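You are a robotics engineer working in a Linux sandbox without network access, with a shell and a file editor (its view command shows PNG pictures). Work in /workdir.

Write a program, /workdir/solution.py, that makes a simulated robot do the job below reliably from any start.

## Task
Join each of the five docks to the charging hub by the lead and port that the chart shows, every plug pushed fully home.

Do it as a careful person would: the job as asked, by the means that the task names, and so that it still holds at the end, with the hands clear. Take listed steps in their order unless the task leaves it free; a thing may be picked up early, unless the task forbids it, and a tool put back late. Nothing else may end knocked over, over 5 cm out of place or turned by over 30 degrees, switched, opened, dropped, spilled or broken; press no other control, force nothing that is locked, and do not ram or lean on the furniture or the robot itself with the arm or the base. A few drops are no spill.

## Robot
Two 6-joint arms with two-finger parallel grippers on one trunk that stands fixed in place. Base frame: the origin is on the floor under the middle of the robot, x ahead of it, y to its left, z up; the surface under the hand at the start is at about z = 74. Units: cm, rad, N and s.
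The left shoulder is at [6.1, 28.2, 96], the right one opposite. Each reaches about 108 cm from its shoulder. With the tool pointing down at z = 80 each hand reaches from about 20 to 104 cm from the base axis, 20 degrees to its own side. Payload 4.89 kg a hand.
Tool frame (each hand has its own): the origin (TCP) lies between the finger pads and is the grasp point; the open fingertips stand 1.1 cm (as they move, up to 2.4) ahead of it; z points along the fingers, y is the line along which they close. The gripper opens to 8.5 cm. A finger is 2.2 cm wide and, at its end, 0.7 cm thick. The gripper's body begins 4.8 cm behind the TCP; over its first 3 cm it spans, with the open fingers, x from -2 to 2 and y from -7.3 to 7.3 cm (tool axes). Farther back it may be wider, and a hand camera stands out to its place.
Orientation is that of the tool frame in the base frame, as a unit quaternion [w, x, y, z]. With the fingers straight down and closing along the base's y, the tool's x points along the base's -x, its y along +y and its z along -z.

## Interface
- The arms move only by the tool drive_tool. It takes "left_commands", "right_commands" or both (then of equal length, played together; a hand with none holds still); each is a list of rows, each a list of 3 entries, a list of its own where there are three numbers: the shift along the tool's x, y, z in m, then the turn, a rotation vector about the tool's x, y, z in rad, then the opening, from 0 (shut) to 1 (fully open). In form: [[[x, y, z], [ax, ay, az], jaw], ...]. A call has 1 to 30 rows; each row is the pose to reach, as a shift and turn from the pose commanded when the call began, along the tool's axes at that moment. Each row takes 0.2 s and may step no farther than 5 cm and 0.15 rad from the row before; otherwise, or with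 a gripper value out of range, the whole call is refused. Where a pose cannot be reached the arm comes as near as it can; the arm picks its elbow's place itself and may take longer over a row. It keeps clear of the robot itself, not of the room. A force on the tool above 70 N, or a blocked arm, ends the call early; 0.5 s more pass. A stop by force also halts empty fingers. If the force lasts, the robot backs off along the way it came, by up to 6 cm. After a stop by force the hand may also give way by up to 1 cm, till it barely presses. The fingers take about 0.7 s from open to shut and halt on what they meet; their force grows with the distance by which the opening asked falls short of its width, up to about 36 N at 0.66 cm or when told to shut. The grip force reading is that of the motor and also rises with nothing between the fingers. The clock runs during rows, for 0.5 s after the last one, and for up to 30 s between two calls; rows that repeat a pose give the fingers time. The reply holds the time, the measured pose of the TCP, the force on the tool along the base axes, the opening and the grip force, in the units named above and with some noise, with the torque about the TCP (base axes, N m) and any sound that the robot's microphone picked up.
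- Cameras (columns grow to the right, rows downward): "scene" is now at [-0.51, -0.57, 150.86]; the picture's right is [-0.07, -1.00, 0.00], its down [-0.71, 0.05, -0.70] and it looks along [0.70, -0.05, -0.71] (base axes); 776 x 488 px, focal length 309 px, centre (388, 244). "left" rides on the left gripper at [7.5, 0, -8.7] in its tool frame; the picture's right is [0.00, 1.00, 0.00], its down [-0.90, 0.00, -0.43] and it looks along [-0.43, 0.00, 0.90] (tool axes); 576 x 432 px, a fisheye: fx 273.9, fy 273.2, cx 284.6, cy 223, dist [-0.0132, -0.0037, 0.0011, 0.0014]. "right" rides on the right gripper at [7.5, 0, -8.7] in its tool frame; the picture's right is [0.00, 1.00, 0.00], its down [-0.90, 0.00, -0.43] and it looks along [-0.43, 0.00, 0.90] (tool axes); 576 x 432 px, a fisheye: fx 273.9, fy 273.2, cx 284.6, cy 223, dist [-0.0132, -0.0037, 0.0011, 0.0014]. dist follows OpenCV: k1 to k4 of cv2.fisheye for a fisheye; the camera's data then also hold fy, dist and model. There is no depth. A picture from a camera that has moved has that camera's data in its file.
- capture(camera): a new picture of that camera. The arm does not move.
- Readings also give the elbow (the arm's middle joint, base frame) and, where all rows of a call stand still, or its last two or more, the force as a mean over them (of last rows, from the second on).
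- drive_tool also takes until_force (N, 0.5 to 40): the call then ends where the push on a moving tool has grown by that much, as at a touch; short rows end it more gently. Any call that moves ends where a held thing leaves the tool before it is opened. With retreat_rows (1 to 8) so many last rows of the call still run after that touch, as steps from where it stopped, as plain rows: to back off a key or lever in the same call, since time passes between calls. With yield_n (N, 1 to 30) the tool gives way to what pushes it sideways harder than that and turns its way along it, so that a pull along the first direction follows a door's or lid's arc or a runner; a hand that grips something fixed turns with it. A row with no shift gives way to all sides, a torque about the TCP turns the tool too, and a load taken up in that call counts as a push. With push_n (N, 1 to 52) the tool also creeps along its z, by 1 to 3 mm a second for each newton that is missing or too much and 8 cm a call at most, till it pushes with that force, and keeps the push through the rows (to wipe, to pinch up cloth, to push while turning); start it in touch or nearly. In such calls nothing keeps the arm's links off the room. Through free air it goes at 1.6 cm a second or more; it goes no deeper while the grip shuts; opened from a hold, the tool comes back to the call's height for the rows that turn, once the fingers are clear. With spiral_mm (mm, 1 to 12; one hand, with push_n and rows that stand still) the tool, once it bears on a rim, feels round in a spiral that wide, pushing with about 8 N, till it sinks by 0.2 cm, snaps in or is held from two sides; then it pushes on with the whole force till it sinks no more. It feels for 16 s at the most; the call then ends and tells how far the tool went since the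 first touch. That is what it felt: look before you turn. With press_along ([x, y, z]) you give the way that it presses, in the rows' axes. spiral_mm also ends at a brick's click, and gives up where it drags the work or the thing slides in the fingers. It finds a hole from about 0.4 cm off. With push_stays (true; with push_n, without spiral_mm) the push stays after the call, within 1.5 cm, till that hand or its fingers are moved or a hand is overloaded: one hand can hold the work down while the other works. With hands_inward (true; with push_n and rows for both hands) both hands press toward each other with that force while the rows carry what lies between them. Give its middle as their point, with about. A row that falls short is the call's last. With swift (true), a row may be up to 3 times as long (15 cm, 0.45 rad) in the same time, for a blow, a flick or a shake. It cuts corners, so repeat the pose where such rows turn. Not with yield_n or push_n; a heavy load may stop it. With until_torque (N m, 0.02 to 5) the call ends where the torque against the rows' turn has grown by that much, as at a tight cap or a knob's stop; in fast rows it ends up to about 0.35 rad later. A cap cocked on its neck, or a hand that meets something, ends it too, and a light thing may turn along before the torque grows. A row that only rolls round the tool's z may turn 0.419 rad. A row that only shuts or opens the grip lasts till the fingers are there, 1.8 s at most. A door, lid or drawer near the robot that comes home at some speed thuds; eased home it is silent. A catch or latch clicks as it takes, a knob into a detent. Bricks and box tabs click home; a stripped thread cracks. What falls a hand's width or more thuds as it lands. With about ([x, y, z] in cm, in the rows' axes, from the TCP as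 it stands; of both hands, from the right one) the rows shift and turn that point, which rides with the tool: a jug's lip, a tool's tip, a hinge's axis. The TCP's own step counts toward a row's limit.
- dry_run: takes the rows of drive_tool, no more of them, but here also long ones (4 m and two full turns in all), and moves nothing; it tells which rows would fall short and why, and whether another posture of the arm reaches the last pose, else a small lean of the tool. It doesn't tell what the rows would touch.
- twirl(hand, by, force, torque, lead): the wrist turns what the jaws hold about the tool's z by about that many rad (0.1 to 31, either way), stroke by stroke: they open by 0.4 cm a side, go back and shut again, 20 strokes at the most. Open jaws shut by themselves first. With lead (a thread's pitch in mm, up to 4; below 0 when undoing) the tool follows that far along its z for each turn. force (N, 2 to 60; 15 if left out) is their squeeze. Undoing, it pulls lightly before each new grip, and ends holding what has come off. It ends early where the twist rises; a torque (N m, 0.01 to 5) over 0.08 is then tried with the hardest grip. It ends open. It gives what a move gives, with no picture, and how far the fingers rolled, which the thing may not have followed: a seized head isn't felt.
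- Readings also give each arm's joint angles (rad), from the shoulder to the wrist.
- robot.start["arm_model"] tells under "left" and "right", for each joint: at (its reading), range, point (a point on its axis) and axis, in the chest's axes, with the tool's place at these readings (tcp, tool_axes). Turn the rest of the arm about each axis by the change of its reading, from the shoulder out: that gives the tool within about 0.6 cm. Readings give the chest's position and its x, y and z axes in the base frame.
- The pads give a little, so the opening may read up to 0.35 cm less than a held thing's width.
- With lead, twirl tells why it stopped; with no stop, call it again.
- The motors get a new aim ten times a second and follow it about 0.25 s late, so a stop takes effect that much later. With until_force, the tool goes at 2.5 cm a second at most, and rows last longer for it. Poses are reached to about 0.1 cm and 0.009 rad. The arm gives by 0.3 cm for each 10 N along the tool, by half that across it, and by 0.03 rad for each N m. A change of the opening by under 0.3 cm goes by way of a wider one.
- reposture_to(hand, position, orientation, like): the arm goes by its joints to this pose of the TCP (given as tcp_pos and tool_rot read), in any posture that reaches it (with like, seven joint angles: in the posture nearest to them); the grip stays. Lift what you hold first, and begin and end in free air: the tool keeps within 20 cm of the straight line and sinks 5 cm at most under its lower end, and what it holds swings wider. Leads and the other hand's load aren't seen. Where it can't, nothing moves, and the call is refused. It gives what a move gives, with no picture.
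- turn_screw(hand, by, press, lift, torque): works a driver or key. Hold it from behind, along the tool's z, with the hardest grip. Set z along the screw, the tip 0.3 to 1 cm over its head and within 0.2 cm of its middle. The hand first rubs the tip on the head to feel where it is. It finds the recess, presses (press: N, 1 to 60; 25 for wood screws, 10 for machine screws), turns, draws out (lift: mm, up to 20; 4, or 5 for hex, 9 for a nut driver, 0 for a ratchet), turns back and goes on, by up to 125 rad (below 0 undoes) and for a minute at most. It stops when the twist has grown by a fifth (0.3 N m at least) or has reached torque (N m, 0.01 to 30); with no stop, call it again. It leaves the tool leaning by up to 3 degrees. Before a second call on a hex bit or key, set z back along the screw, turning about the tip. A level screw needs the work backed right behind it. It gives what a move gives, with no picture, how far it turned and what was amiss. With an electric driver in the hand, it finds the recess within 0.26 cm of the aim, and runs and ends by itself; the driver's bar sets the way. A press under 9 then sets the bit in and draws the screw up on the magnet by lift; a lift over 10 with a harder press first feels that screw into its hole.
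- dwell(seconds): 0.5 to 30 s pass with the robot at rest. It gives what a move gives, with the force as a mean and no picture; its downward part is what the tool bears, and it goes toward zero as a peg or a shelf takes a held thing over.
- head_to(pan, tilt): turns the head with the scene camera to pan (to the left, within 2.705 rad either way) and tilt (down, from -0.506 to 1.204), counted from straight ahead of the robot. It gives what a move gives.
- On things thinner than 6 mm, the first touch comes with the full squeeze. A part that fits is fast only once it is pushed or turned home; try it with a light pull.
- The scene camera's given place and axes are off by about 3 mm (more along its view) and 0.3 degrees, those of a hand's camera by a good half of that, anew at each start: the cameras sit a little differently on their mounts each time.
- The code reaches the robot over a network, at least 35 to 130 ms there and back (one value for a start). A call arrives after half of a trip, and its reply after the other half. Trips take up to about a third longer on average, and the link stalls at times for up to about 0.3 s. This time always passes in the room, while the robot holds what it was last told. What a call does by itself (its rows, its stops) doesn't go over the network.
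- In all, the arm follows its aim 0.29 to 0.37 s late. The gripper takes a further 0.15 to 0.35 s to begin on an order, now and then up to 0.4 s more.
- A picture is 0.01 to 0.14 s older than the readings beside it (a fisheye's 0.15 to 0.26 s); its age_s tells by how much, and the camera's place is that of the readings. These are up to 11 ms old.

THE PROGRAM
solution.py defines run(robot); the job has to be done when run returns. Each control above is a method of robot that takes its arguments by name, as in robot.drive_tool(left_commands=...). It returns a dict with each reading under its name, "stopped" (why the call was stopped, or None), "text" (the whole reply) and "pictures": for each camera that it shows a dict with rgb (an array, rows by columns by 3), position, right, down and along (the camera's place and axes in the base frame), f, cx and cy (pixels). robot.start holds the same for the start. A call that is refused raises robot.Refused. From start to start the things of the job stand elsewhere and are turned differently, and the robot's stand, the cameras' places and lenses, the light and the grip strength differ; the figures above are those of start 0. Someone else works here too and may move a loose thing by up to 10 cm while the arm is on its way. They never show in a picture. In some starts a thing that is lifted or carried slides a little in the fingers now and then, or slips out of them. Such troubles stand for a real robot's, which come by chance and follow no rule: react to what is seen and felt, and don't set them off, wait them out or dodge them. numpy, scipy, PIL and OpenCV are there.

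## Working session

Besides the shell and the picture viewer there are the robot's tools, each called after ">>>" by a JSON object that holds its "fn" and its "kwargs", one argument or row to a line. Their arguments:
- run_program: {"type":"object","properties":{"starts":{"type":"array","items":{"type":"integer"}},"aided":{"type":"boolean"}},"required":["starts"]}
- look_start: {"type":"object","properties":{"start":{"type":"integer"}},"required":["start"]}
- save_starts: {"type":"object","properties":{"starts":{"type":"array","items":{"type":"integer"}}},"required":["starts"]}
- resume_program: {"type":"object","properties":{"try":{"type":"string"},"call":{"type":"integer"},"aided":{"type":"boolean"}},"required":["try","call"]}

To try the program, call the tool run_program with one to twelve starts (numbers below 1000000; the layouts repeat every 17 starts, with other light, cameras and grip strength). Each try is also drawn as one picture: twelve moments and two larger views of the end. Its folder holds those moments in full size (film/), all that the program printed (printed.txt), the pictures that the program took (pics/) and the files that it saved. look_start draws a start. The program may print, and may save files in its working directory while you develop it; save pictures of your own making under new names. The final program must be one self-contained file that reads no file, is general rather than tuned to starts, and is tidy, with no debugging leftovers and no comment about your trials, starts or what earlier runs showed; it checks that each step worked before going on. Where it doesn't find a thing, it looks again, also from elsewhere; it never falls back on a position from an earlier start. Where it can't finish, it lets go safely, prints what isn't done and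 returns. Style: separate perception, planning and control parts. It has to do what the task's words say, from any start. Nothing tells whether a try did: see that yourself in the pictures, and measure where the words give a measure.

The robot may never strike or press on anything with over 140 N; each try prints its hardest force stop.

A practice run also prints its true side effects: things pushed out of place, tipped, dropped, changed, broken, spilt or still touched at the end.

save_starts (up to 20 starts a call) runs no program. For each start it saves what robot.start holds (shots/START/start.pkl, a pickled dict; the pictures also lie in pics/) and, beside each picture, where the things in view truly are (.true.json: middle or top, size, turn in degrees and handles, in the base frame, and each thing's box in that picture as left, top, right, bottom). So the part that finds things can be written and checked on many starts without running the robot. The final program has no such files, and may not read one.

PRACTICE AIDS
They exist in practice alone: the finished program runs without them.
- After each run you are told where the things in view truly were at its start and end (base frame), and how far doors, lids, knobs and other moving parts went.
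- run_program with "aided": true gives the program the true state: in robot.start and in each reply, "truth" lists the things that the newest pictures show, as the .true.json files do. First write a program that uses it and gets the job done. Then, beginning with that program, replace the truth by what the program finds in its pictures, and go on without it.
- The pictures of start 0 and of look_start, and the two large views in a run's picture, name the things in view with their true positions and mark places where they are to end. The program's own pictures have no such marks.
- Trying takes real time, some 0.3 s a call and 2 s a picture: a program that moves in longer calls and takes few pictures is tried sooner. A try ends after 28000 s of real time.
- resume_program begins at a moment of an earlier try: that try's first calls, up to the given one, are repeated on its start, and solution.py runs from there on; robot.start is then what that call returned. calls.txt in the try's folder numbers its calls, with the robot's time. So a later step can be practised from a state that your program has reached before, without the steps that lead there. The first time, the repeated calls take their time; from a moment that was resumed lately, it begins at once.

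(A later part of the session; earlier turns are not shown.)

>>> {"fn": "resume_program", "kwargs": {
  "try": "015_start27",
  "call": 112
}}

```text
start 27: the program ran to its end; ended at 180 s after 3 calls; force stops 0; side effects: none; picture: runs/016_start27/film.png
truly, at the start (base frame, cm): yellow lead middle [58.3, 18.5, 74.2]; yellow wide plug middle [69.3, 24.5, 74.4], turned -80.0 degrees; yellow small plug middle [70.5, 16.6, 74.4], turned -80.0 degrees; blue lead middle [58.5, 31.5, 74.2]; blue wide plug middle [68.0, 39.6, 74.4], turned -68.0 degrees; blue small plug middle [70.8, 32.1, 74.4], turned -68.0 degrees; white lead middle [63.9, 1.3, 74.2]; white wide plug middle [75.6, 5.6, 74.4], turned -89.0 degrees; white small plug middle [75.7, -2.4, 74.4], turned -89.0 degrees; red lead middle [57.1, 4.2, 74.3]; red wide plug middle [69.4, 6.9, 74.4], turned -96.0 degrees; red small plug middle [68.1, -1.0, 74.4], turned -96.0 degrees; green lead middle [48.7, -19.7, 74.2]; green wide plug middle [61.2, -19.4, 74.4], turned -107.0 degrees; green small plug middle [58.7, -27.0, 74.4], turned -107.0 degrees
truly, at the end (base frame, cm): yellow lead middle [58.3, 18.5, 74.2]; yellow wide plug middle [69.3, 24.5, 74.4], turned -80.0 degrees; yellow small plug middle [70.5, 16.6, 74.4], turned -80.0 degrees; blue lead middle [58.5, 31.5, 74.2]; blue wide plug middle [68.0, 39.6, 74.4], turned -68.0 degrees; blue small plug middle [70.8, 32.1, 74.4], turned -68.0 degrees; white lead middle [66.3, -3.6, 75.1]; white wide plug middle [76.4, 5.6, 74.4], turned -69.0 degrees; white small plug middle [78.6, -7.5, 78.0], turned -90.0 degrees; red lead middle [62.2, -9.8, 75.1]; red wide plug middle [61.0, 7.6, 74.4], turned -40.0 degrees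; red small plug middle [78.6, -17.5, 78.0], turned -90.0 degrees; green lead middle [48.7, -19.7, 74.2]; green wide plug middle [61.2, -19.4, 74.4], turned -107.0 degrees; green small plug middle [58.7, -27.0, 74.4], turned -107.0 degrees
t: 180.3
left_tcp_pos: [55.49, 5.74, 88.99]
left_tool_rot: [0.15, -0.001, 0.989, 0.002]
left_force: [-0.8, -1.1, 0.7]
left_wrist_torque: [-0.01, 0.02, 0.0]
left_gripper_width: 1.28
left_finger_force: 0.1
left_joint angles: [0.468, 0.37, 0.0, 1.934, 2.573, 1.709, 0.452]
left_elbow: [18.99, 34.55, 135.65]
right_tcp_pos: [44.89, -42.99, 100.03]
right_tool_rot: [0.077, 0.0, 0.997, 0.002]
right_force: [-0.2, -0.1, 0.3]
right_wrist_torque: [0.0, 0.0, -0.02]
right_gripper_width: 8.51
right_finger_force: 0.0
right_joint angles: [-0.421, -0.339, 0.0, 2.262, 2.063, 1.506, -0.415]
right_elbow: [-6.57, -3
```

```bash
cd /workdir && ls runs/016_start27/pics | tail -8; python3 - <<'E'
import cv2,glob
fs=sorted(glob.glob('runs/016_start27/pics/*.png'))[-3:]
print(fs)
ims=[cv2.imread(f) for f in fs]
import numpy as np
h=max(i.shape[0] for i in ims)
cv2.imwrite('v/a.png',np.hstack([np.pad(i,((0,h-i.shape[0]),(0,0),(0,0))) for i in ims]))
E
```

```text
138_left.json
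138_left.png
139_right.json
139_right.png
140_scene.json
140_scene.png
['runs/016_start27/pics/138_left.png', 'runs/016_start27/pics/139_right.png', 'runs/016_start27/pics/140_scene.png']
```

View /workdir/v/a.png

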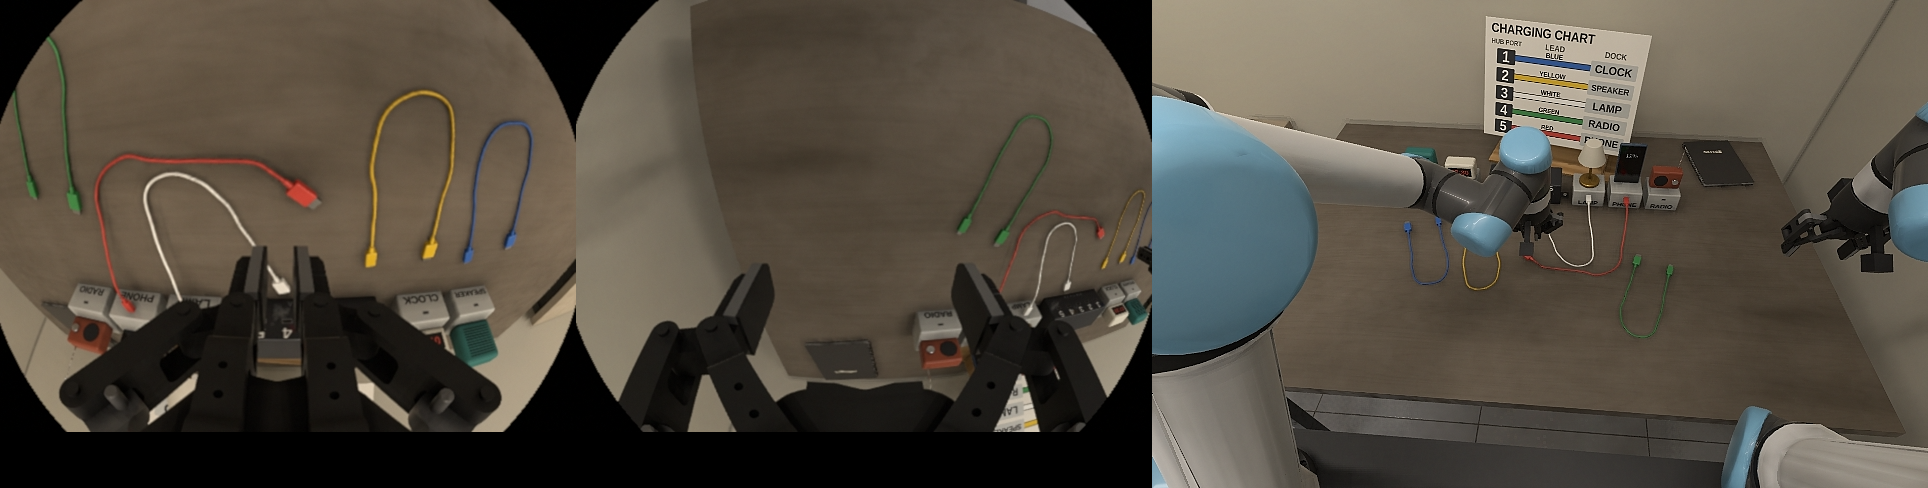

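```bash
cd /workdir && ./build.sh final && cat src/b_station.py src/c_chart.py
```

```text
# ---------------------------------------------------------------------------
# Perception: the hub and the docks
# ---------------------------------------------------------------------------

@dataclass
class Front:
    """The upright plane in which the fronts of the hub and the docks stand."""
    distance: float
    yaw: float

    @property
    def inward(self):
        return heading(self.yaw)

    @property
    def rightward(self):
        return heading(self.yaw - np.pi / 2)

    def point(self, along, height, before=0.0):
        return (self.distance - before) * self.inward + along * self.rightward + (TABLE_Z + height) * UP

    def along(self, point):
        return point @ self.rightward

    def before(self, point):
        return self.distance - point @ self.inward

    def picture(self, view, along, heights):
        points = grid(self.point(0.0, 0.0), self.rightward, UP, along, heights)
        rgb, seen = view.sample(points)
        return rgb.mean(axis=2), seen


def find_front(views):
    """Sweeps an upright plane through the room to where two views agree on what it shows."""
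    def agreement(front, step):
        along, heights = np.arange(-60, 60, step), np.arange(5.0, 0.5, -step)
        details, both = [], True
        for view in views:
            grey, seen = front.picture(view, along, heights)
            grey = np.log(grey + 10)
            details.append(cv2.GaussianBlur(grey, (0, 0), 0.7) - cv2.blur(grey, (13, 1)))
            both = both & seen
        a, b = (np.clip(d, -0.25, 0.25) * both for d in details)
        return (a * b).sum() / np.sqrt((a * a).sum() * (b * b).sum() + 1e-9)

    def best(distances, yaws, step):
        fronts = [Front(d, y) for d in distances for y in yaws]
        scores = [agreement(f, step) for f in fronts]
        return fronts[int(np.argmax(scores))], max(scores)

    front, _ = best(np.arange(64, 98, 0.6), np.arange(-0.3, 0.31, 0.03), 0.4)
    front, score = best(front.distance + np.arange(-0.6, 0.61, 0.15),
                        front.yaw + np.arange(-0.03, 0.031, 0.005), 0.2)
    return front if score > 0.3 else None


def soft_box(xs, ys, width, height, blur):
    def edge(values, size):
        return 1 / (1 + np.exp(np.clip(1.7 * (np.abs(values) - size / 2) / blur, -30, 30)))
    return np.outer(edge(ys, height), edge(xs, width))


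def port_pattern(kind, step, blur):
    """A hub's port is a light rim on a dark front, a dock's a dark slot in a light one."""
    xs, ys = step * np.arange(-round(1.1 / step), round(1.1 / step) + 1), \
        step * np.arange(-round(0.6 / step), round(0.6 / step) + 1)
    if kind is WIDE:
        pattern = soft_box(xs, ys, 1.52, 0.76, blur) - 1.25 * soft_box(xs, ys, 1.34, 0.58, blur)
    else:
        pattern = -soft_box(xs, ys, 0.95, 0.38, blur)
    return pattern.astype(np.float32)


def peak_offset(values):
    a, b, c = values
    return 0.5 * (a - c) / min(a - 2 * b + c, -1e-9)


def spot_ports(view, front, kind, span):
    """The points on the front, within span, at which a view shows ports for this kind of plug."""
    step = 0.04
    along = np.arange(span[0] - 1.2, span[1] + 1.2, step)
    heights = np.arange(PORT_HEIGHT + 1.3, PORT_HEIGHT - 1.3, -step)
    grey, seen = front.picture(view, along, heights)
    blur = 0.8 * np.linalg.norm(front.point(np.mean(span), PORT_HEIGHT) - view.position) / view.focal[0]
    pattern = port_pattern(kind, step, blur)
    rows, columns = pattern.shape
    score = cv2.matchTemplate(grey, pattern, cv2.TM_CCOEFF_NORMED)
    peaks = (score == ndimage.maximum_filter(score, (41, 61))) & (score > (0.5 if kind is WIDE else 0.75))
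    found = []
    for r, c in np.argwhere(peaks[1:-1, 1:-1]) + 1:
        window = np.s_[r:r + rows, c:c + columns]
        if seen[window].all() and grey[window].std() > 0.08 * grey[window].mean():
            row = r + rows // 2 + peak_offset(score[r - 1:r + 2, c])
            column = c + columns // 2 + peak_offset(score[r, c - 1:c + 2])
            found.append(front.point(along[0] + step * column, heights[0] - step * row))
    return found


def find_hub(front, views):
    """Where along the front the dark hub stands between the light docks."""
    step = 0.5
    along = np.arange(-60, 60, step)
    profiles = []
    for view in views:
        grey, seen = front.picture(view, along, np.arange(4.6, 2.4, -0.2))
        distance = np.abs(along - front.along(view.position)) + 1000 * ~seen.all(axis=0)
        profiles.append((np.log(np.median(grey, axis=0) + 10), distance))
    profile = np.where(profiles[0][1] < profiles[1][1], profiles[0][0], profiles[1][0])
    offsets = np.abs(np.arange(-19, 19 + step, step))
    dark, light = offsets < 9.5, offsets > 11.5
    return along[np.argmax(np.convolve(profile, light / light.sum() - dark / dark.sum(), "same")[40:-40]) + 40]


@dataclass(eq=False)
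class Port:
    """A socket: the middle of its mouth, and the pixels at which some views show it."""
    kind: Kind
    point: np.ndarray
    sightings: list = field(default_factory=list)


def gather_ports(views, front, hub):
    """The five hub ports and five dock ports, left to right, that these views show most often."""
    ports = []
    for view in views:
        for middle in hub + np.arange(-56, 57, 7.0):
            kind = WIDE if abs(middle - hub) < 10 else SMALL
            line = front.point(middle, PORT_HEIGHT) - view.position
            if np.linalg.norm(line) > 36 or line @ front.inward < 0.55 * np.linalg.norm(line):
                continue
            for point in spot_ports(view, front, kind, (middle - 3.7, middle + 3.7)):
                port = next((p for p in ports if p.kind is kind and np.linalg.norm(p.point - point) < 1.2), None)
                if port is None:
                    port = Port(kind, point)
                    ports.append(port)
                if all(other is not view for other, _ in port.sightings):
                    port.sightings.append((view, view.project(point)))
    ports = sorted((port for port in ports if len(port.sightings) > 1), key=lambda port: -len(port.sightings))
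    chosen = [port for kind in KINDS for port in [p for p in ports if p.kind is kind][:len(COLOURS)]]
    return sorted(chosen, key=lambda port: front.along(port.point))


def adjust(ports, front):
    """Fits the ports' places, the front and both cameras' mounts to all sightings at once.

    Moves the ports to their fitted places; returns the front, the mounts and the errors in pixels.
    """
    def unpack(values):
        fitted = Front(values[0], values[1])
        mounts = dict(zip(SIDES, values[3:15].reshape(2, 6) * MOUNT_SPREAD))
        offsets = values[15:].reshape(-1, 3)
        points = [fitted.point(along, values[2] + 0.03 * up, 0.03 * out) for along, up, out in offsets]
        return fitted, mounts, points

    def misses(values):
        _, mounts, points = unpack(values)
        for view in {view for port in ports for view, _ in port.sightings}:
            view.remount(mounts[view.side])
        return np.array([view.project(point) - pixel
                         for port, point in zip(ports, points) for view, pixel in port.sightings])

    def residuals(values):
        priors = np.concatenate([[(values[2] - PORT_HEIGHT) / 0.015], values[3:15], values[16::3], values[17::3]])
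        return np.concatenate([misses(values).ravel() / 0.2, priors])

    start = [front.distance, front.yaw, PORT_HEIGHT] + [0.0] * 12
    start += [value for port in ports for value in (front.along(port.point), 0.0, 0.0)]
    values = least_squares(residuals, start, loss="soft_l1", f_scale=2.0, x_scale="jac", max_nfev=40).x
    front, mounts, points = unpack(values)
    for port, point in zip(ports, points):
        port.point = point
    return front, mounts, np.linalg.norm(misses(values), axis=1)


def locate_ports(views, front, hub):
    """All ten ports, with the front and the cameras' mounts that go with them; None if these views fall short."""
    for _ in range(3):
        ports = gather_ports(views, front, hub)
        if len(ports) < 4:
            return None
        rough = front
        front, mounts, misses = adjust(ports, rough)
        moved = max(abs(rough.before(port.point)) for port in ports)
        if len(ports) == 2 * len(COLOURS) and moved < 0.15:
            return (ports, front, mounts) if np.percentile(misses, 90) < 1.5 else None
    return None


# ---------------------------------------------------------------------------
# Perception: the chart
# ---------------------------------------------------------------------------

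def ramp(values, low, high):
    return np.clip((values - low) / (high - low), 0.0, 1.0)


def colour_shares(relative):
    """How much of each lead colour there is in RGB values given relative to a grey ground."""
    r, g, b = np.moveaxis(np.log(np.maximum(relative, 0.0) + 0.15), -1, 0)
    warmth = (g - b) / np.maximum(r - b, 0.05)
    coolness = (g - r) / np.maximum(b - r, 0.05)
    return {
        "blue": ramp(b - r, 0.2, 0.9) * ramp(-coolness, -1.0, -0.8),
        "green": ramp(g - r, 0.1, 0.6) * ramp(coolness, 0.9, 1.1) * ramp(g - b, 0.0, 0.1),
        "red": ramp(r - g, 0.2, 0.9) * ramp(-warmth, -0.5, -0.35),
        "yellow": ramp(g - b, 0.25, 0.95) * ramp(warmth, 0.35, 0.5) * ramp(-warmth, -1.25, -1.05),
    }


def port_label(port, front):
    """The print beside a port, cut to its outline: a light digit over a hub port, a dark word under a dock's."""
    half, top, bottom, sign = (1.3, 7.0, 4.7, 1) if port.kind is WIDE else (4.1, 2.8, 0.4, -1)
    view = min((view for view, _ in port.sightings), key=lambda v: np.linalg.norm(v.position - port.point))
    grey, _ = front.picture(view, front.along(port.point) + np.arange(-half, half, 0.04), np.arange(top, bottom, -0.04))
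    ink = ndimage.white_tophat(sign * grey, 21)
    labels, _ = ndimage.label(ink > 0.55 * np.percentile(ink, 99))
    letters = [k for k, window in enumerate(ndimage.find_objects(labels), 1)
               if 15 < labels[window].shape[0] < 50 and k not in labels[:, [0, -1]]]
    rows, columns = np.nonzero(np.isin(labels, letters)) if letters else np.nonzero(np.ones_like(labels))
    return sign * ink[max(rows.min() - 3, 0):rows.max() + 4, max(columns.min() - 3, 0):columns.max() + 4]


def likeness(label, strip, heights):
    """The best correlation of a label with any part of a strip, at these heights in pixels."""
    best = -1.0
    for height, squeeze in itertools.product(heights, np.geomspace(0.6, 1.4, 18)):
        width = round(label.shape[1] / label.shape[0] * height * squeeze)
        if width < strip.shape[1]:
            pattern = cv2.resize(label, (width, height), interpolation=cv2.INTER_AREA)
            best = max(best, cv2.matchTemplate(strip, pattern, cv2.TM_CCOEFF_NORMED).max())
    return best


def number_tiles(rgb, seen, step):
    """The middles (column, row) of the five dark tiles that begin the chart's rows, top down."""
    light = rgb.max(axis=2)
    paper = ndimage.grey_closing(light, round(6 / step))
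    dark = ndimage.binary_closing((light < 0.5 * paper) & seen)
    dark = ndimage.binary_opening(ndimage.binary_fill_holes(dark), np.ones((round(1.6 / step),) * 2))
    labels, count = ndimage.label(dark)
    middles = [[(w[1].start + w[1].stop - 1) / 2, (w[0].start + w[0].stop - 1) / 2]
               for w in ndimage.find_objects(labels) if 2.0 < max(labels[w].shape) * step < 6.5
               and (ndimage.binary_erosion(dark[w], iterations=3) & (light[w] > 0.55 * paper[w])).any()]
    middles = np.array(sorted(middles, key=lambda middle: middle[1]))
    best, tiles = 0.25, None
    for top, bottom in itertools.combinations(middles, 2):
        pitch = (bottom - top) / (len(COLOURS) - 1)
        if 2.5 < pitch[1] * step < 7.0 and abs(pitch[0]) < 0.3 * pitch[1]:
            gaps = np.linalg.norm(top + np.outer(range(len(COLOURS)), pitch) - middles[:, None], axis=2)
            if gaps.min(axis=0).max() < best * pitch[1]:
                best, tiles = gaps.min(axis=0).max() / pitch[1], middles[gaps.argmin(axis=0)]
    return tiles


def chart_rows(view, front, hub):
    """The chart's rows as level strips, 40 pixels from row to row, each beginning with its tile."""
    step = 0.1
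    points = grid(front.point(hub, 0.0, -19.0), front.rightward, UP, np.arange(-45, 45, step), np.arange(42, 2, -step))
    rgb, seen = view.sample(points)
    tiles = number_tiles(rgb, seen, step)
    if tiles is None:
        return None
    down = (tiles[-1] - tiles[0]) / (len(tiles) - 1)

    def strip(tile, slope):
        across = down[1] * np.array([1.0, slope])
        pixels = grid(tile, across, down, np.arange(-28, 340) / 40, np.arange(-20, 21) / 40).astype(np.float32)
        return cv2.remap(rgb, pixels[..., 0], pixels[..., 1], cv2.INTER_LINEAR)

    def crispness(strip):
        return (np.diff(strip[9:32, 55:190].mean(axis=1), axis=0) ** 2).sum()

    return [max((strip(tile, slope) for slope in np.arange(-0.25, 0.25, 0.008)), key=crispness) for tile in tiles]


def assign(scores):
    """The best column for each row, and by how much that beats the best other assignment."""
    rows, columns = linear_sum_assignment(scores, maximize=True)
    totals = sorted(scores[rows, list(order)].sum() for order in itertools.permutations(columns))
    return columns, totals[-1] - totals[-2]


def row_scores(strip, labels):
    """How well a row of the chart matches each lead's colour, each hub port's digit and each dock's word."""
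    paper = np.percentile(strip[:, 60:180], 80, axis=(0, 1))
    shares = colour_shares(np.median(strip[18:23, 60:180], axis=(0, 1)) / paper)
    shares["white"] = 1 - max(shares.values())
    grey = strip.mean(axis=2)
    return ([shares[colour] for colour in COLOURS],
            [likeness(label, grey[2:-2, 8:48], range(20, 33, 2)) for label in labels[WIDE]],
            [likeness(label, grey[5:-5, 170:], range(12, 24, 2)) for label in labels[SMALL]])


def read_chart(views, front, hub, ports):
    """The port for each plug, as a dict by (colour, kind); empty if the chart is not read surely."""
    sockets = {kind: [port for port in ports if port.kind is kind] for kind in KINDS}
    labels = {kind: [port_label(port, front) for port in sockets[kind]] for kind in KINDS}
    charts = filter(None, (chart_rows(view, front, hub) for view in views))
    scores = np.array([[row_scores(strip, labels) for strip in strips] for strips in charts])
    if not len(scores):
        return {}
    (colours, *orders), margins = zip(*map(assign, scores.max(axis=0).transpose(1, 0, 2)))
    if min(margins) < 0.15:
        return {}
    return {(COLOURS[colour], kind): sockets[kind][k]
            for kind, order in zip(KINDS, orders) for colour, k in zip(colours, order)}
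```

```bash
cd /workdir && cat src/d_leads.py; awk 'length>120{print FILENAME": "FNR": "length}' src/*.py; cat ed.py
```

```text
# ---------------------------------------------------------------------------
# Perception: the leads and their plugs
# ---------------------------------------------------------------------------

UNSEEN = 9.0
FAIR_MISFIT = 0.45
COURSE_STEP = 0.5


class LeadPicture:
    """A view of the table in front of the hub, split up by the colours of the leads."""

    def __init__(self, view, front):
        self.view = view
        pixels = view.pixels()
        points, self.distance = view.on_level(pixels, TABLE_Z + 0.45)
        before = front.before(points)
        self.table = view.sees(pixels) & (before > 0.6) & (before < 50) & (np.abs(front.along(points)) < 62)
        rgb = cv2.GaussianBlur(view.rgb, (0, 0), 0.6)
        ground = np.median(rgb[self.table], axis=0) if self.table.any() else rgb.mean(axis=(0, 1))
        relative = rgb / ground
        self.brightness = relative.min(axis=2)
        coarse = np.where(self.table, self.brightness, 1.0)[::6, ::6]
        shade = cv2.resize(ndimage.percentile_filter(coarse, 40, 13), self.table.shape[::-1])
        self.shares = colour_shares(relative)
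        tinted = np.clip(3 * sum(self.shares.values()), 0, 1)
        self.shares["white"] = ramp(self.brightness / shade, 1.2, 1.7) * (1 - tinted)
        self.telling = {colour: self.table if colour == "white" else view.clear for colour in COLOURS}

    def others(self, colour):
        return np.max([share for other, share in self.shares.items() if other != colour], axis=0)

    def ridges(self, colour):
        """A map that is 1 along the middle of this colour's cable and all over its plugs, and 0 far from them."""
        smooth = cv2.GaussianBlur(self.shares[colour].astype(np.float32), (0, 0), 1.3)
        faintest = np.interp(self.distance, [20, 45], [0.4, 0.14])
        return smooth / np.maximum(cv2.dilate(smooth, np.ones((7, 7), np.uint8)), faintest)

    def thick_spots(self, colour):
        """Points on the table where this colour is too thick to be a cable, thickest first."""
        mask = ((self.shares[colour] > 0.5) & self.table).astype(np.uint8)
        radius = cv2.distanceTransform(mask, cv2.DIST_L2, 5) * self.distance / self.view.focal[0]
        labels, count = ndimage.label((radius > 0.36) & (self.distance < 55))
        spots = []
        for label, window in enumerate(ndimage.find_objects(labels), 1):
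            part = radius[window] * (labels[window] == label)
            row, column = ndimage.center_of_mass(part > 0.75 * part.max())
            pixel = np.array([column + window[1].start, row + window[0].start])
            if part.max() < 1.6:
                spots.append((part.max(), self.view.on_level(pixel, TABLE_Z + 0.45)[0]))
        return [point for _, point in sorted(spots, key=lambda spot: -spot[0])]


@dataclass
class Plug:
    """A plug's pose: the middle of its body, its heading, and how it is pitched and rolled."""
    colour: str
    kind: Kind
    centre: np.ndarray
    yaw: float
    pitch: float = 0.0
    roll: float = 0.0
    misfit: float = 1.0

    @property
    def axes(self):
        return Rotation.from_euler("ZYX", [self.yaw, self.pitch, self.roll]).as_matrix()

    @property
    def key(self):
        return self.colour, self.kind

    @property
    def breadth(self):
        return self.kind.width * abs(np.cos(self.roll)) + self.kind.height * abs(np.sin(self.roll))

    @property
    def on_edge(self):
        return abs(self.roll) > 0.7

    def place(self, local):
        return self.centre + np.asarray(local) @ self.axes.T

    def tail(self, length=0.0):
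        """The point so far behind the end of the sleeve."""
        return self.place([-BODY_LENGTH / 2 - SLEEVE_LENGTH - length, 0.0, 0.0])


def plug_parts(kind):
    """Corner points of a plug's convex parts in its own axes: body, sleeve, cable and shell."""
    half = np.array([BODY_LENGTH, kind.width, kind.height]) / 2
    insets = EDGE_ROUNDING * (1 - np.eye(3))
    body = np.vstack([box_corners(inset - half, half - inset) for inset in insets])

    def rod(*rings):
        angles = np.arange(8) * np.pi / 4
        return np.array([[x, r * np.cos(a), r * np.sin(a)] for x, r in rings for a in angles])

    end = -half[0] - SLEEVE_LENGTH
    shell = np.array([kind.shell_length, kind.shell_width / 2, kind.shell_height / 2])
    return (body, rod((-half[0] + 0.2, 0.34), (end, 0.27)),
            rod((end + 0.2, CABLE_RADIUS), (end - 1.0, CABLE_RADIUS)),
            box_corners([half[0] - 0.2, -shell[1], -shell[2]], shell + [half[0], 0, 0]))


PLUG_PARTS = {kind: plug_parts(kind) for kind in KINDS}


def outside(corners, pixels):
    """About how far each pixel lies outside the convex hull of the projected corners; negative inside."""
    hull = cv2.convexHull(corners.astype(np.float32), returnPoints=False)[:, 0]
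    hull = corners[hull]
    edges = np.roll(hull, -1, axis=0) - hull
    normals = edges[:, ::-1] * [1, -1] / np.maximum(np.linalg.norm(edges, axis=1, keepdims=True), 1e-9)
    return (pixels @ normals.T - (hull * normals).sum(axis=1)).max(axis=1)


class Outline:
    """Compares a plug's outline with its colour in some pictures, near a given point."""

    def __init__(self, pictures, colour, near):
        self.patches = []
        for picture in pictures:
            view, share = picture.view, picture.shares[colour]
            scale = view.focal[0] / np.linalg.norm(near - view.position)
            radius = int(3.4 * scale)
            offsets = np.arange(-radius, radius + 1, max(1, round(radius / 32)))
            offsets = np.stack(np.meshgrid(offsets, offsets), axis=-1).reshape(-1, 2)
            pixels = np.round(view.project(near)).astype(int) + offsets[np.hypot(*offsets.T) < radius]
            pixels = pixels[view.sees(pixels)]
            at = pixels[:, 1], pixels[:, 0]
            disc = cv2.getStructuringElement(cv2.MORPH_ELLIPSE, (2 * round(0.33 * scale) + 1,) * 2)
            thick = cv2.dilate(cv2.morphologyEx(share, cv2.MORPH_OPEN, disc), np.ones((5, 5), np.uint8))
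            known = (1 - picture.others(colour)[at]) * picture.telling[colour][at]
            known *= 1 - 0.6 * ramp(share[at] - thick[at], 0.1, 0.5)
            self.patches.append((view, pixels.astype(float), scale, share[at], known))

    def _layers(self, plug):
        """For each picture and pixel: the expected share, the mismatch, and the distance from the plug in cm.

        A white plug's shell and shaded sides may look white or not.
        """
        body, sleeve, cable, shell = (plug.place(part) for part in PLUG_PARTS[plug.kind])
        sure, unsure = [body, sleeve, cable], []
        if plug.colour == "white":
            sure, unsure = [body[body[:, 2] > plug.centre[2]], sleeve, cable], [body, shell]
        for view, pixels, scale, share, known in self.patches:
            gaps = np.array([outside(view.project(part), pixels) for part in sure + unsure])
            covers = 0.5 - 0.5 * np.tanh(gaps)
            drawn = np.vstack([covers[:len(sure)], np.minimum(covers[len(sure):], share)]).max(axis=0)
            yield drawn * known, (drawn - share) * known, gaps.min(axis=0) / scale

    def residuals(self, plug):
        return np.concatenate([mismatch for _, mismatch, _ in self._layers(plug)])

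    def misfit(self, plug):
        """The squared mismatch as a share of the plug's area in the pictures; what lies apart from it counts little."""
        drawn, mismatch, gaps = map(np.concatenate, zip(*self._layers(plug)))
        weights = np.interp(gaps, [0.25, 0.5], [1.0, 0.1])
        return (weights * mismatch ** 2).sum() / drawn.sum() if drawn.sum() > 20 else UNSEEN

    def fit(self, build, start, priors=None, rounds=12):
        """The plug build(values) that fits best; priors(values) adds residuals."""
        def residuals(values):
            extra = priors(values) if priors else []
            return np.concatenate([self.residuals(build(values)), extra])

        def jacobian(values):
            base = residuals(values)
            return np.stack([(residuals(values + step) - base) / 0.01
                             for step in 0.01 * np.eye(len(values))], axis=1)

        result = least_squares(residuals, np.asarray(start, float), jacobian, x_scale="jac",
                               max_nfev=rounds, xtol=1e-4, ftol=1e-3, method="lm")
        plug = build(result.x)
        plug.yaw = wrap(plug.yaw)
        plug.misfit = self.misfit(plug)
        return plug


def resting_height(kind, roll):
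    return TABLE_Z + (kind.height * abs(np.cos(roll)) + kind.width * abs(np.sin(roll))) / 2


def fit_lying_plug(pictures, colour, near, kinds):
    """For each kind, the plug that best explains a thick spot if it rests on the table, flat or on edge."""
    outline = Outline(pictures, colour, near)

    def lying(kind, roll):
        return lambda v: Plug(colour, kind, np.array([v[0], v[1], resting_height(kind, roll)]), v[2], 0.0, roll)

    def best_from(points, kind):
        flat = lying(kind, 0.0)
        starts = sorted(([*point[:2], yaw] for point in points for yaw in np.arange(16) * np.pi / 8),
                        key=lambda start: outline.misfit(flat(start)))
        others = [start for start in starts[1:4] if abs(np.sin(start[2] - starts[0][2])) > 0.6]
        fits = [outline.fit(flat, start, rounds=8) for start in (starts[0], np.add(starts[0], [0, 0, np.pi]), *others[:1])]
        return min(fits, key=lambda plug: plug.misfit)

    rough = best_from([near], kinds[-1])
    if 0.15 < rough.misfit < 0.8:
        ring = [rough.centre + 0.9 * heading(yaw) for yaw in np.arange(8) * np.pi / 4]
        rough = min(rough, best_from(ring, kinds[0]), key=lambda plug: plug.misfit)
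    return {kind: min((outline.fit(lying(kind, roll), [*rough.centre[:2], rough.yaw]) for roll in (0.0, np.pi / 2)),
                      key=lambda plug: plug.misfit + 0.02 * plug.roll) for kind in kinds}


def plug_candidates(pictures, colour, kinds, taken, limit):
    """Fits for all spots of this colour that look like a plug and are none of the taken points, best first."""
    spots = [(np.linalg.norm(spot - picture.view.position), spot, picture)
             for picture in pictures for spot in picture.thick_spots(colour)]
    candidates, tried = [], []
    for _, spot, picture in sorted(spots, key=lambda entry: entry[0]):
        line = unit(spot - picture.view.position)
        if any(np.linalg.norm(np.cross(point - spot, line)) < 2.0 for point in taken + tried):
            continue
        fits = fit_lying_plug([picture], colour, spot, kinds)
        best = min(fits.values(), key=lambda plug: plug.misfit)
        if best.misfit < limit:
            candidates.append((best.misfit, fits))
            tried.append(best.centre)
    return [fits for _, fits in sorted(candidates, key=lambda entry: entry[0])]


def loose_plugs(pictures, colour, kinds, taken, limit=FAIR_MISFIT):
    """The plugs of a lead, of these kinds, that lie on the table."""
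    found = plug_candidates(pictures, colour, kinds, taken, limit)[:len(kinds)]
    if len(found) == 2:
        wider, narrower = sorted(found, key=lambda fits: fits[WIDE].misfit - fits[SMALL].misfit)
        return [wider[WIDE], narrower[SMALL]]
    return [min(fits.values(), key=lambda plug: plug.misfit) for fits in found]


def refine_plug(pictures, plug):
    """A plug that was fitted as resting on the table, or a tilted or raised one if that fits clearly better."""
    def build(values):
        return Plug(plug.colour, plug.kind, values[:3], *values[3:])

    def raised(rise):
        start = np.array([*plug.centre, plug.yaw, 0.0, plug.roll])
        towards = unit(pictures[0].view.position - plug.centre)
        start[:3] += rise * towards / towards[2]
        outline = Outline(pictures, plug.colour, start[:3])
        return outline.fit(build, start, lambda values: (values - start)[4:] * 10.0, rounds=16)

    free = min(map(raised, (0.0, 1.0, 2.0) if plug.misfit > 0.15 else (0.0,)), key=lambda fit: fit.misfit)
    return free if free.misfit < plug.misfit - max(0.02, 0.45 * plug.misfit) else plug


def seat_picture(view, front, port, colour, across, out, level=0.5):
    """A level cut through a seated plug: its colours, values that bring out the plug, and whether all is seen."""
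    origin = port.point + level * port.kind.height * UP
    rgb, seen = view.sample(grid(origin, front.rightward, -front.inward, across, out))
    values = np.log(rgb + 10) if colour == "white" else rgb - rgb.mean(axis=2, keepdims=True)
    return rgb, values - values.mean(axis=(0, 1)), seen.all()


def seat_gap(view, front, port, colour):
    """The gap between a plug's body and its port, or None if no such plug is seen in the port."""
    across, out = np.arange(-1.5, 1.51, 0.05), np.arange(-0.35, 1.6, 0.05)
    rgb, values, seen = seat_picture(view, front, port, colour, across, out)
    if not seen:
        return None
    best = (0.0, 0.0)
    for gap, shift in itertools.product(np.arange(-0.2, 1.0, 0.05), np.arange(-0.2, 0.21, 0.05)):
        body = np.outer(out > gap, np.abs(across - shift) < port.kind.width / 2 + 0.05)
        explained = (values[body].mean(axis=0) ** 2).sum() * body.sum() / (1 - body.mean()) / (values ** 2).sum()
        best = max(best, (explained, gap))
    middle = rgb[np.outer(out > 1.1, np.abs(across) < 0.4)].mean(axis=0)
    beside = rgb[np.outer(out > 0.0, np.abs(across) > 1.2)].mean(axis=0)
    shares = colour_shares(2 * middle / middle.max() / (beside / beside.max()))
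    shares["white"] = 0.3 * (middle.sum() > 1.15 * beside.sum())
    return best[1] if best[0] > 0.45 and shares[colour] == max(*shares.values(), 0.2) else None


def seat_skew(view, front, port, colour):
    """The angle by which the sides of a plug in a port run askew."""
    step = 0.02
    across, out = np.arange(-1.6, 1.61, step), np.arange(0.45, 2.4, 0.05)
    _, values, _ = seat_picture(view, front, port, colour, across, out)
    edges = np.linalg.norm(ndimage.gaussian_filter1d(values, 2, axis=1, order=1), axis=2)
    edges /= edges.max(axis=1, keepdims=True) + 1e-6

    def sharpness(skew):
        profile = np.mean([np.interp(across + skew * (y - out.mean()), across, row) for y, row in zip(out, edges)], 0)
        return sum(profile[np.abs(across - side * port.kind.width / 2) < 0.35].max() for side in (1, -1))

    return max(np.arange(-0.15, 0.151, 0.005), key=sharpness)


def seat_overhang(view, front, port, colour):
    """How much farther out the back of a plug in a port seems than it should, as when it droops or is not quite in."""
    across, out = np.arange(0.4, port.kind.width / 2 - 0.1, 0.04), BODY_LENGTH + np.arange(-0.4, 0.6, 0.02)
    _, values, _ = seat_picture(view, front, port, colour, np.concatenate([-across, across]), out, -0.5)
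    edges = np.linalg.norm(ndimage.gaussian_filter1d(values.mean(axis=1), 3, axis=0, order=1), axis=1)
    return out[np.argmax(edges)] - (BODY_LENGTH - EDGE_ROUNDING)


def sits_true(view, front, port, colour):
    return abs(seat_skew(view, front, port, colour)) < 0.05 and abs(seat_overhang(view, front, port, colour)) < 0.12


class Clutter:
    """Points on the leads, by colour: each pixel of a lead is set at the height at which other pictures agree."""

    HEIGHTS = np.arange(CABLE_RADIUS, 5.2, 0.1)

    def __init__(self, pictures, front):
        self.points = {colour: np.zeros((0, 3)) for colour in COLOURS}
        self.add(pictures, front)

    def add(self, pictures, front):
        """Takes in what these pictures show where nothing was known yet."""
        for colour, known in self.points.items():
            points = self._triangulate(pictures, front, colour)
            if len(known):
                points = points[cKDTree(known[:, :2]).query(points[:, :2])[0] > 0.3]
            self.points[colour] = np.vstack([known, points])

    def _triangulate(self, pictures, front, colour):
        ridges = [picture.ridges(colour) for picture in pictures]
        supports = [np.where(picture.telling[colour], np.maximum(ridge, 0.5 * picture.others(colour)), 0.6)
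                    for picture, ridge in zip(pictures, ridges)]
        found = []
        for picture, ridge in zip(pictures, ridges):
            pixels = np.argwhere((ridge > 0.88) & picture.telling[colour] & (picture.distance < 48))[::2, ::-1]
            points, _ = picture.view.on_level(pixels[:, None], TABLE_Z + self.HEIGHTS)
            support = np.mean([ndimage.map_coordinates(values, other.view.project(points).T[::-1], order=1, cval=0.6).T
                               for other, values in zip(pictures, supports) if other is not picture], axis=0)
            support *= front.before(points) > 0.5
            best = np.arange(len(pixels)), np.argmax(support - 0.04 * self.HEIGHTS, axis=1)
            points, bulky = points[best], cv2.blur(picture.shares[colour], (11, 11))[tuple(pixels.T[::-1])] > 0.6
            points[bulky, 2] = np.maximum(points[bulky, 2], TABLE_Z + 0.6)
            found.append(points[support[best] > np.where(best[1] > 0, 0.7, 0.56)])
        points = np.vstack(found)
        return points[cKDTree(points).query_ball_point(points, 0.4, return_length=True) > 2]

    def apart_from(self, plug, course=(), colours=COLOURS):
        """The points of these colours that belong neither to this plug nor to the given course of its cable."""
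        parts = []
        for colour in colours:
            points = self.points[colour]
            x, y, z = ((points - plug.centre) @ turn("z", plug.yaw)).T
            own = (x > 1.0) & (x < 2.6) & (np.abs(y) < 0.9) & (z < 0.45) & (colour == "white")
            if colour == plug.colour:
                own |= (x > -3.0) & (x < 1.9) & (np.abs(y) < plug.breadth / 2 + 0.3)
                if len(course):
                    own |= cKDTree(course[:, :2]).query(points[:, :2])[0] < 0.5
            parts.append(points[~own])
        return np.vstack(parts)

    def course(self, plug, length=22.0):
        """Evenly spaced points along a plug's cable from its sleeve on, as far as it can be followed."""
        points = self.points[plug.colour]
        course, lengths, way = [plug.tail()], [0.0], -heading(plug.yaw)
        while lengths[-1] < length:
            ahead, aside, up = ((points - course[-1]) @ turn("z", bearing(way))).T
            cone = (ahead > 0.45) & (ahead < 5.0) & (np.abs(aside) < 0.2 + 0.6 * ahead) & (np.abs(up) < 0.6 + 0.7 * ahead)
            if cone.sum() < 6:
                break
            nearest = np.argsort((ahead + 1.5 * np.abs(aside) + 0.5 * np.abs(up))[cone])[:6]
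            seed = points[cone][nearest[3]]
            here = np.median(points[cone & (np.linalg.norm(points - seed, axis=1) < 0.35)], axis=0)
            step = (here - course[-1]) * [1, 1, 0]
            way = unit(0.4 * way + step)
            course.append(here)
            lengths.append(lengths[-1] + np.linalg.norm(step))
        marks = np.arange(COURSE_STEP, lengths[-1], COURSE_STEP)
        return np.stack([np.interp(marks, lengths, values) for values in np.transpose(course)], axis=1)
src/d_leads.py: 199: 123
src/d_leads.py: 360: 122
src/e_plan.py: 168: 126
src/g_job.py: 138: 122
src/g_job.py: 235: 122
src/g_job.py: 382: 121
def sub(p,old,new):
    s=open(p).read(); assert s.count(old)==1,(p,old,s.count(old)); open(p,'w').write(s.replace(old,new))
def between(p,a,b,new):
    s=open(p).read(); i=s.index(a); j=s.index(b,i) if b else len(s); open(p,'w').write(s[:i]+new+s[j:])
```

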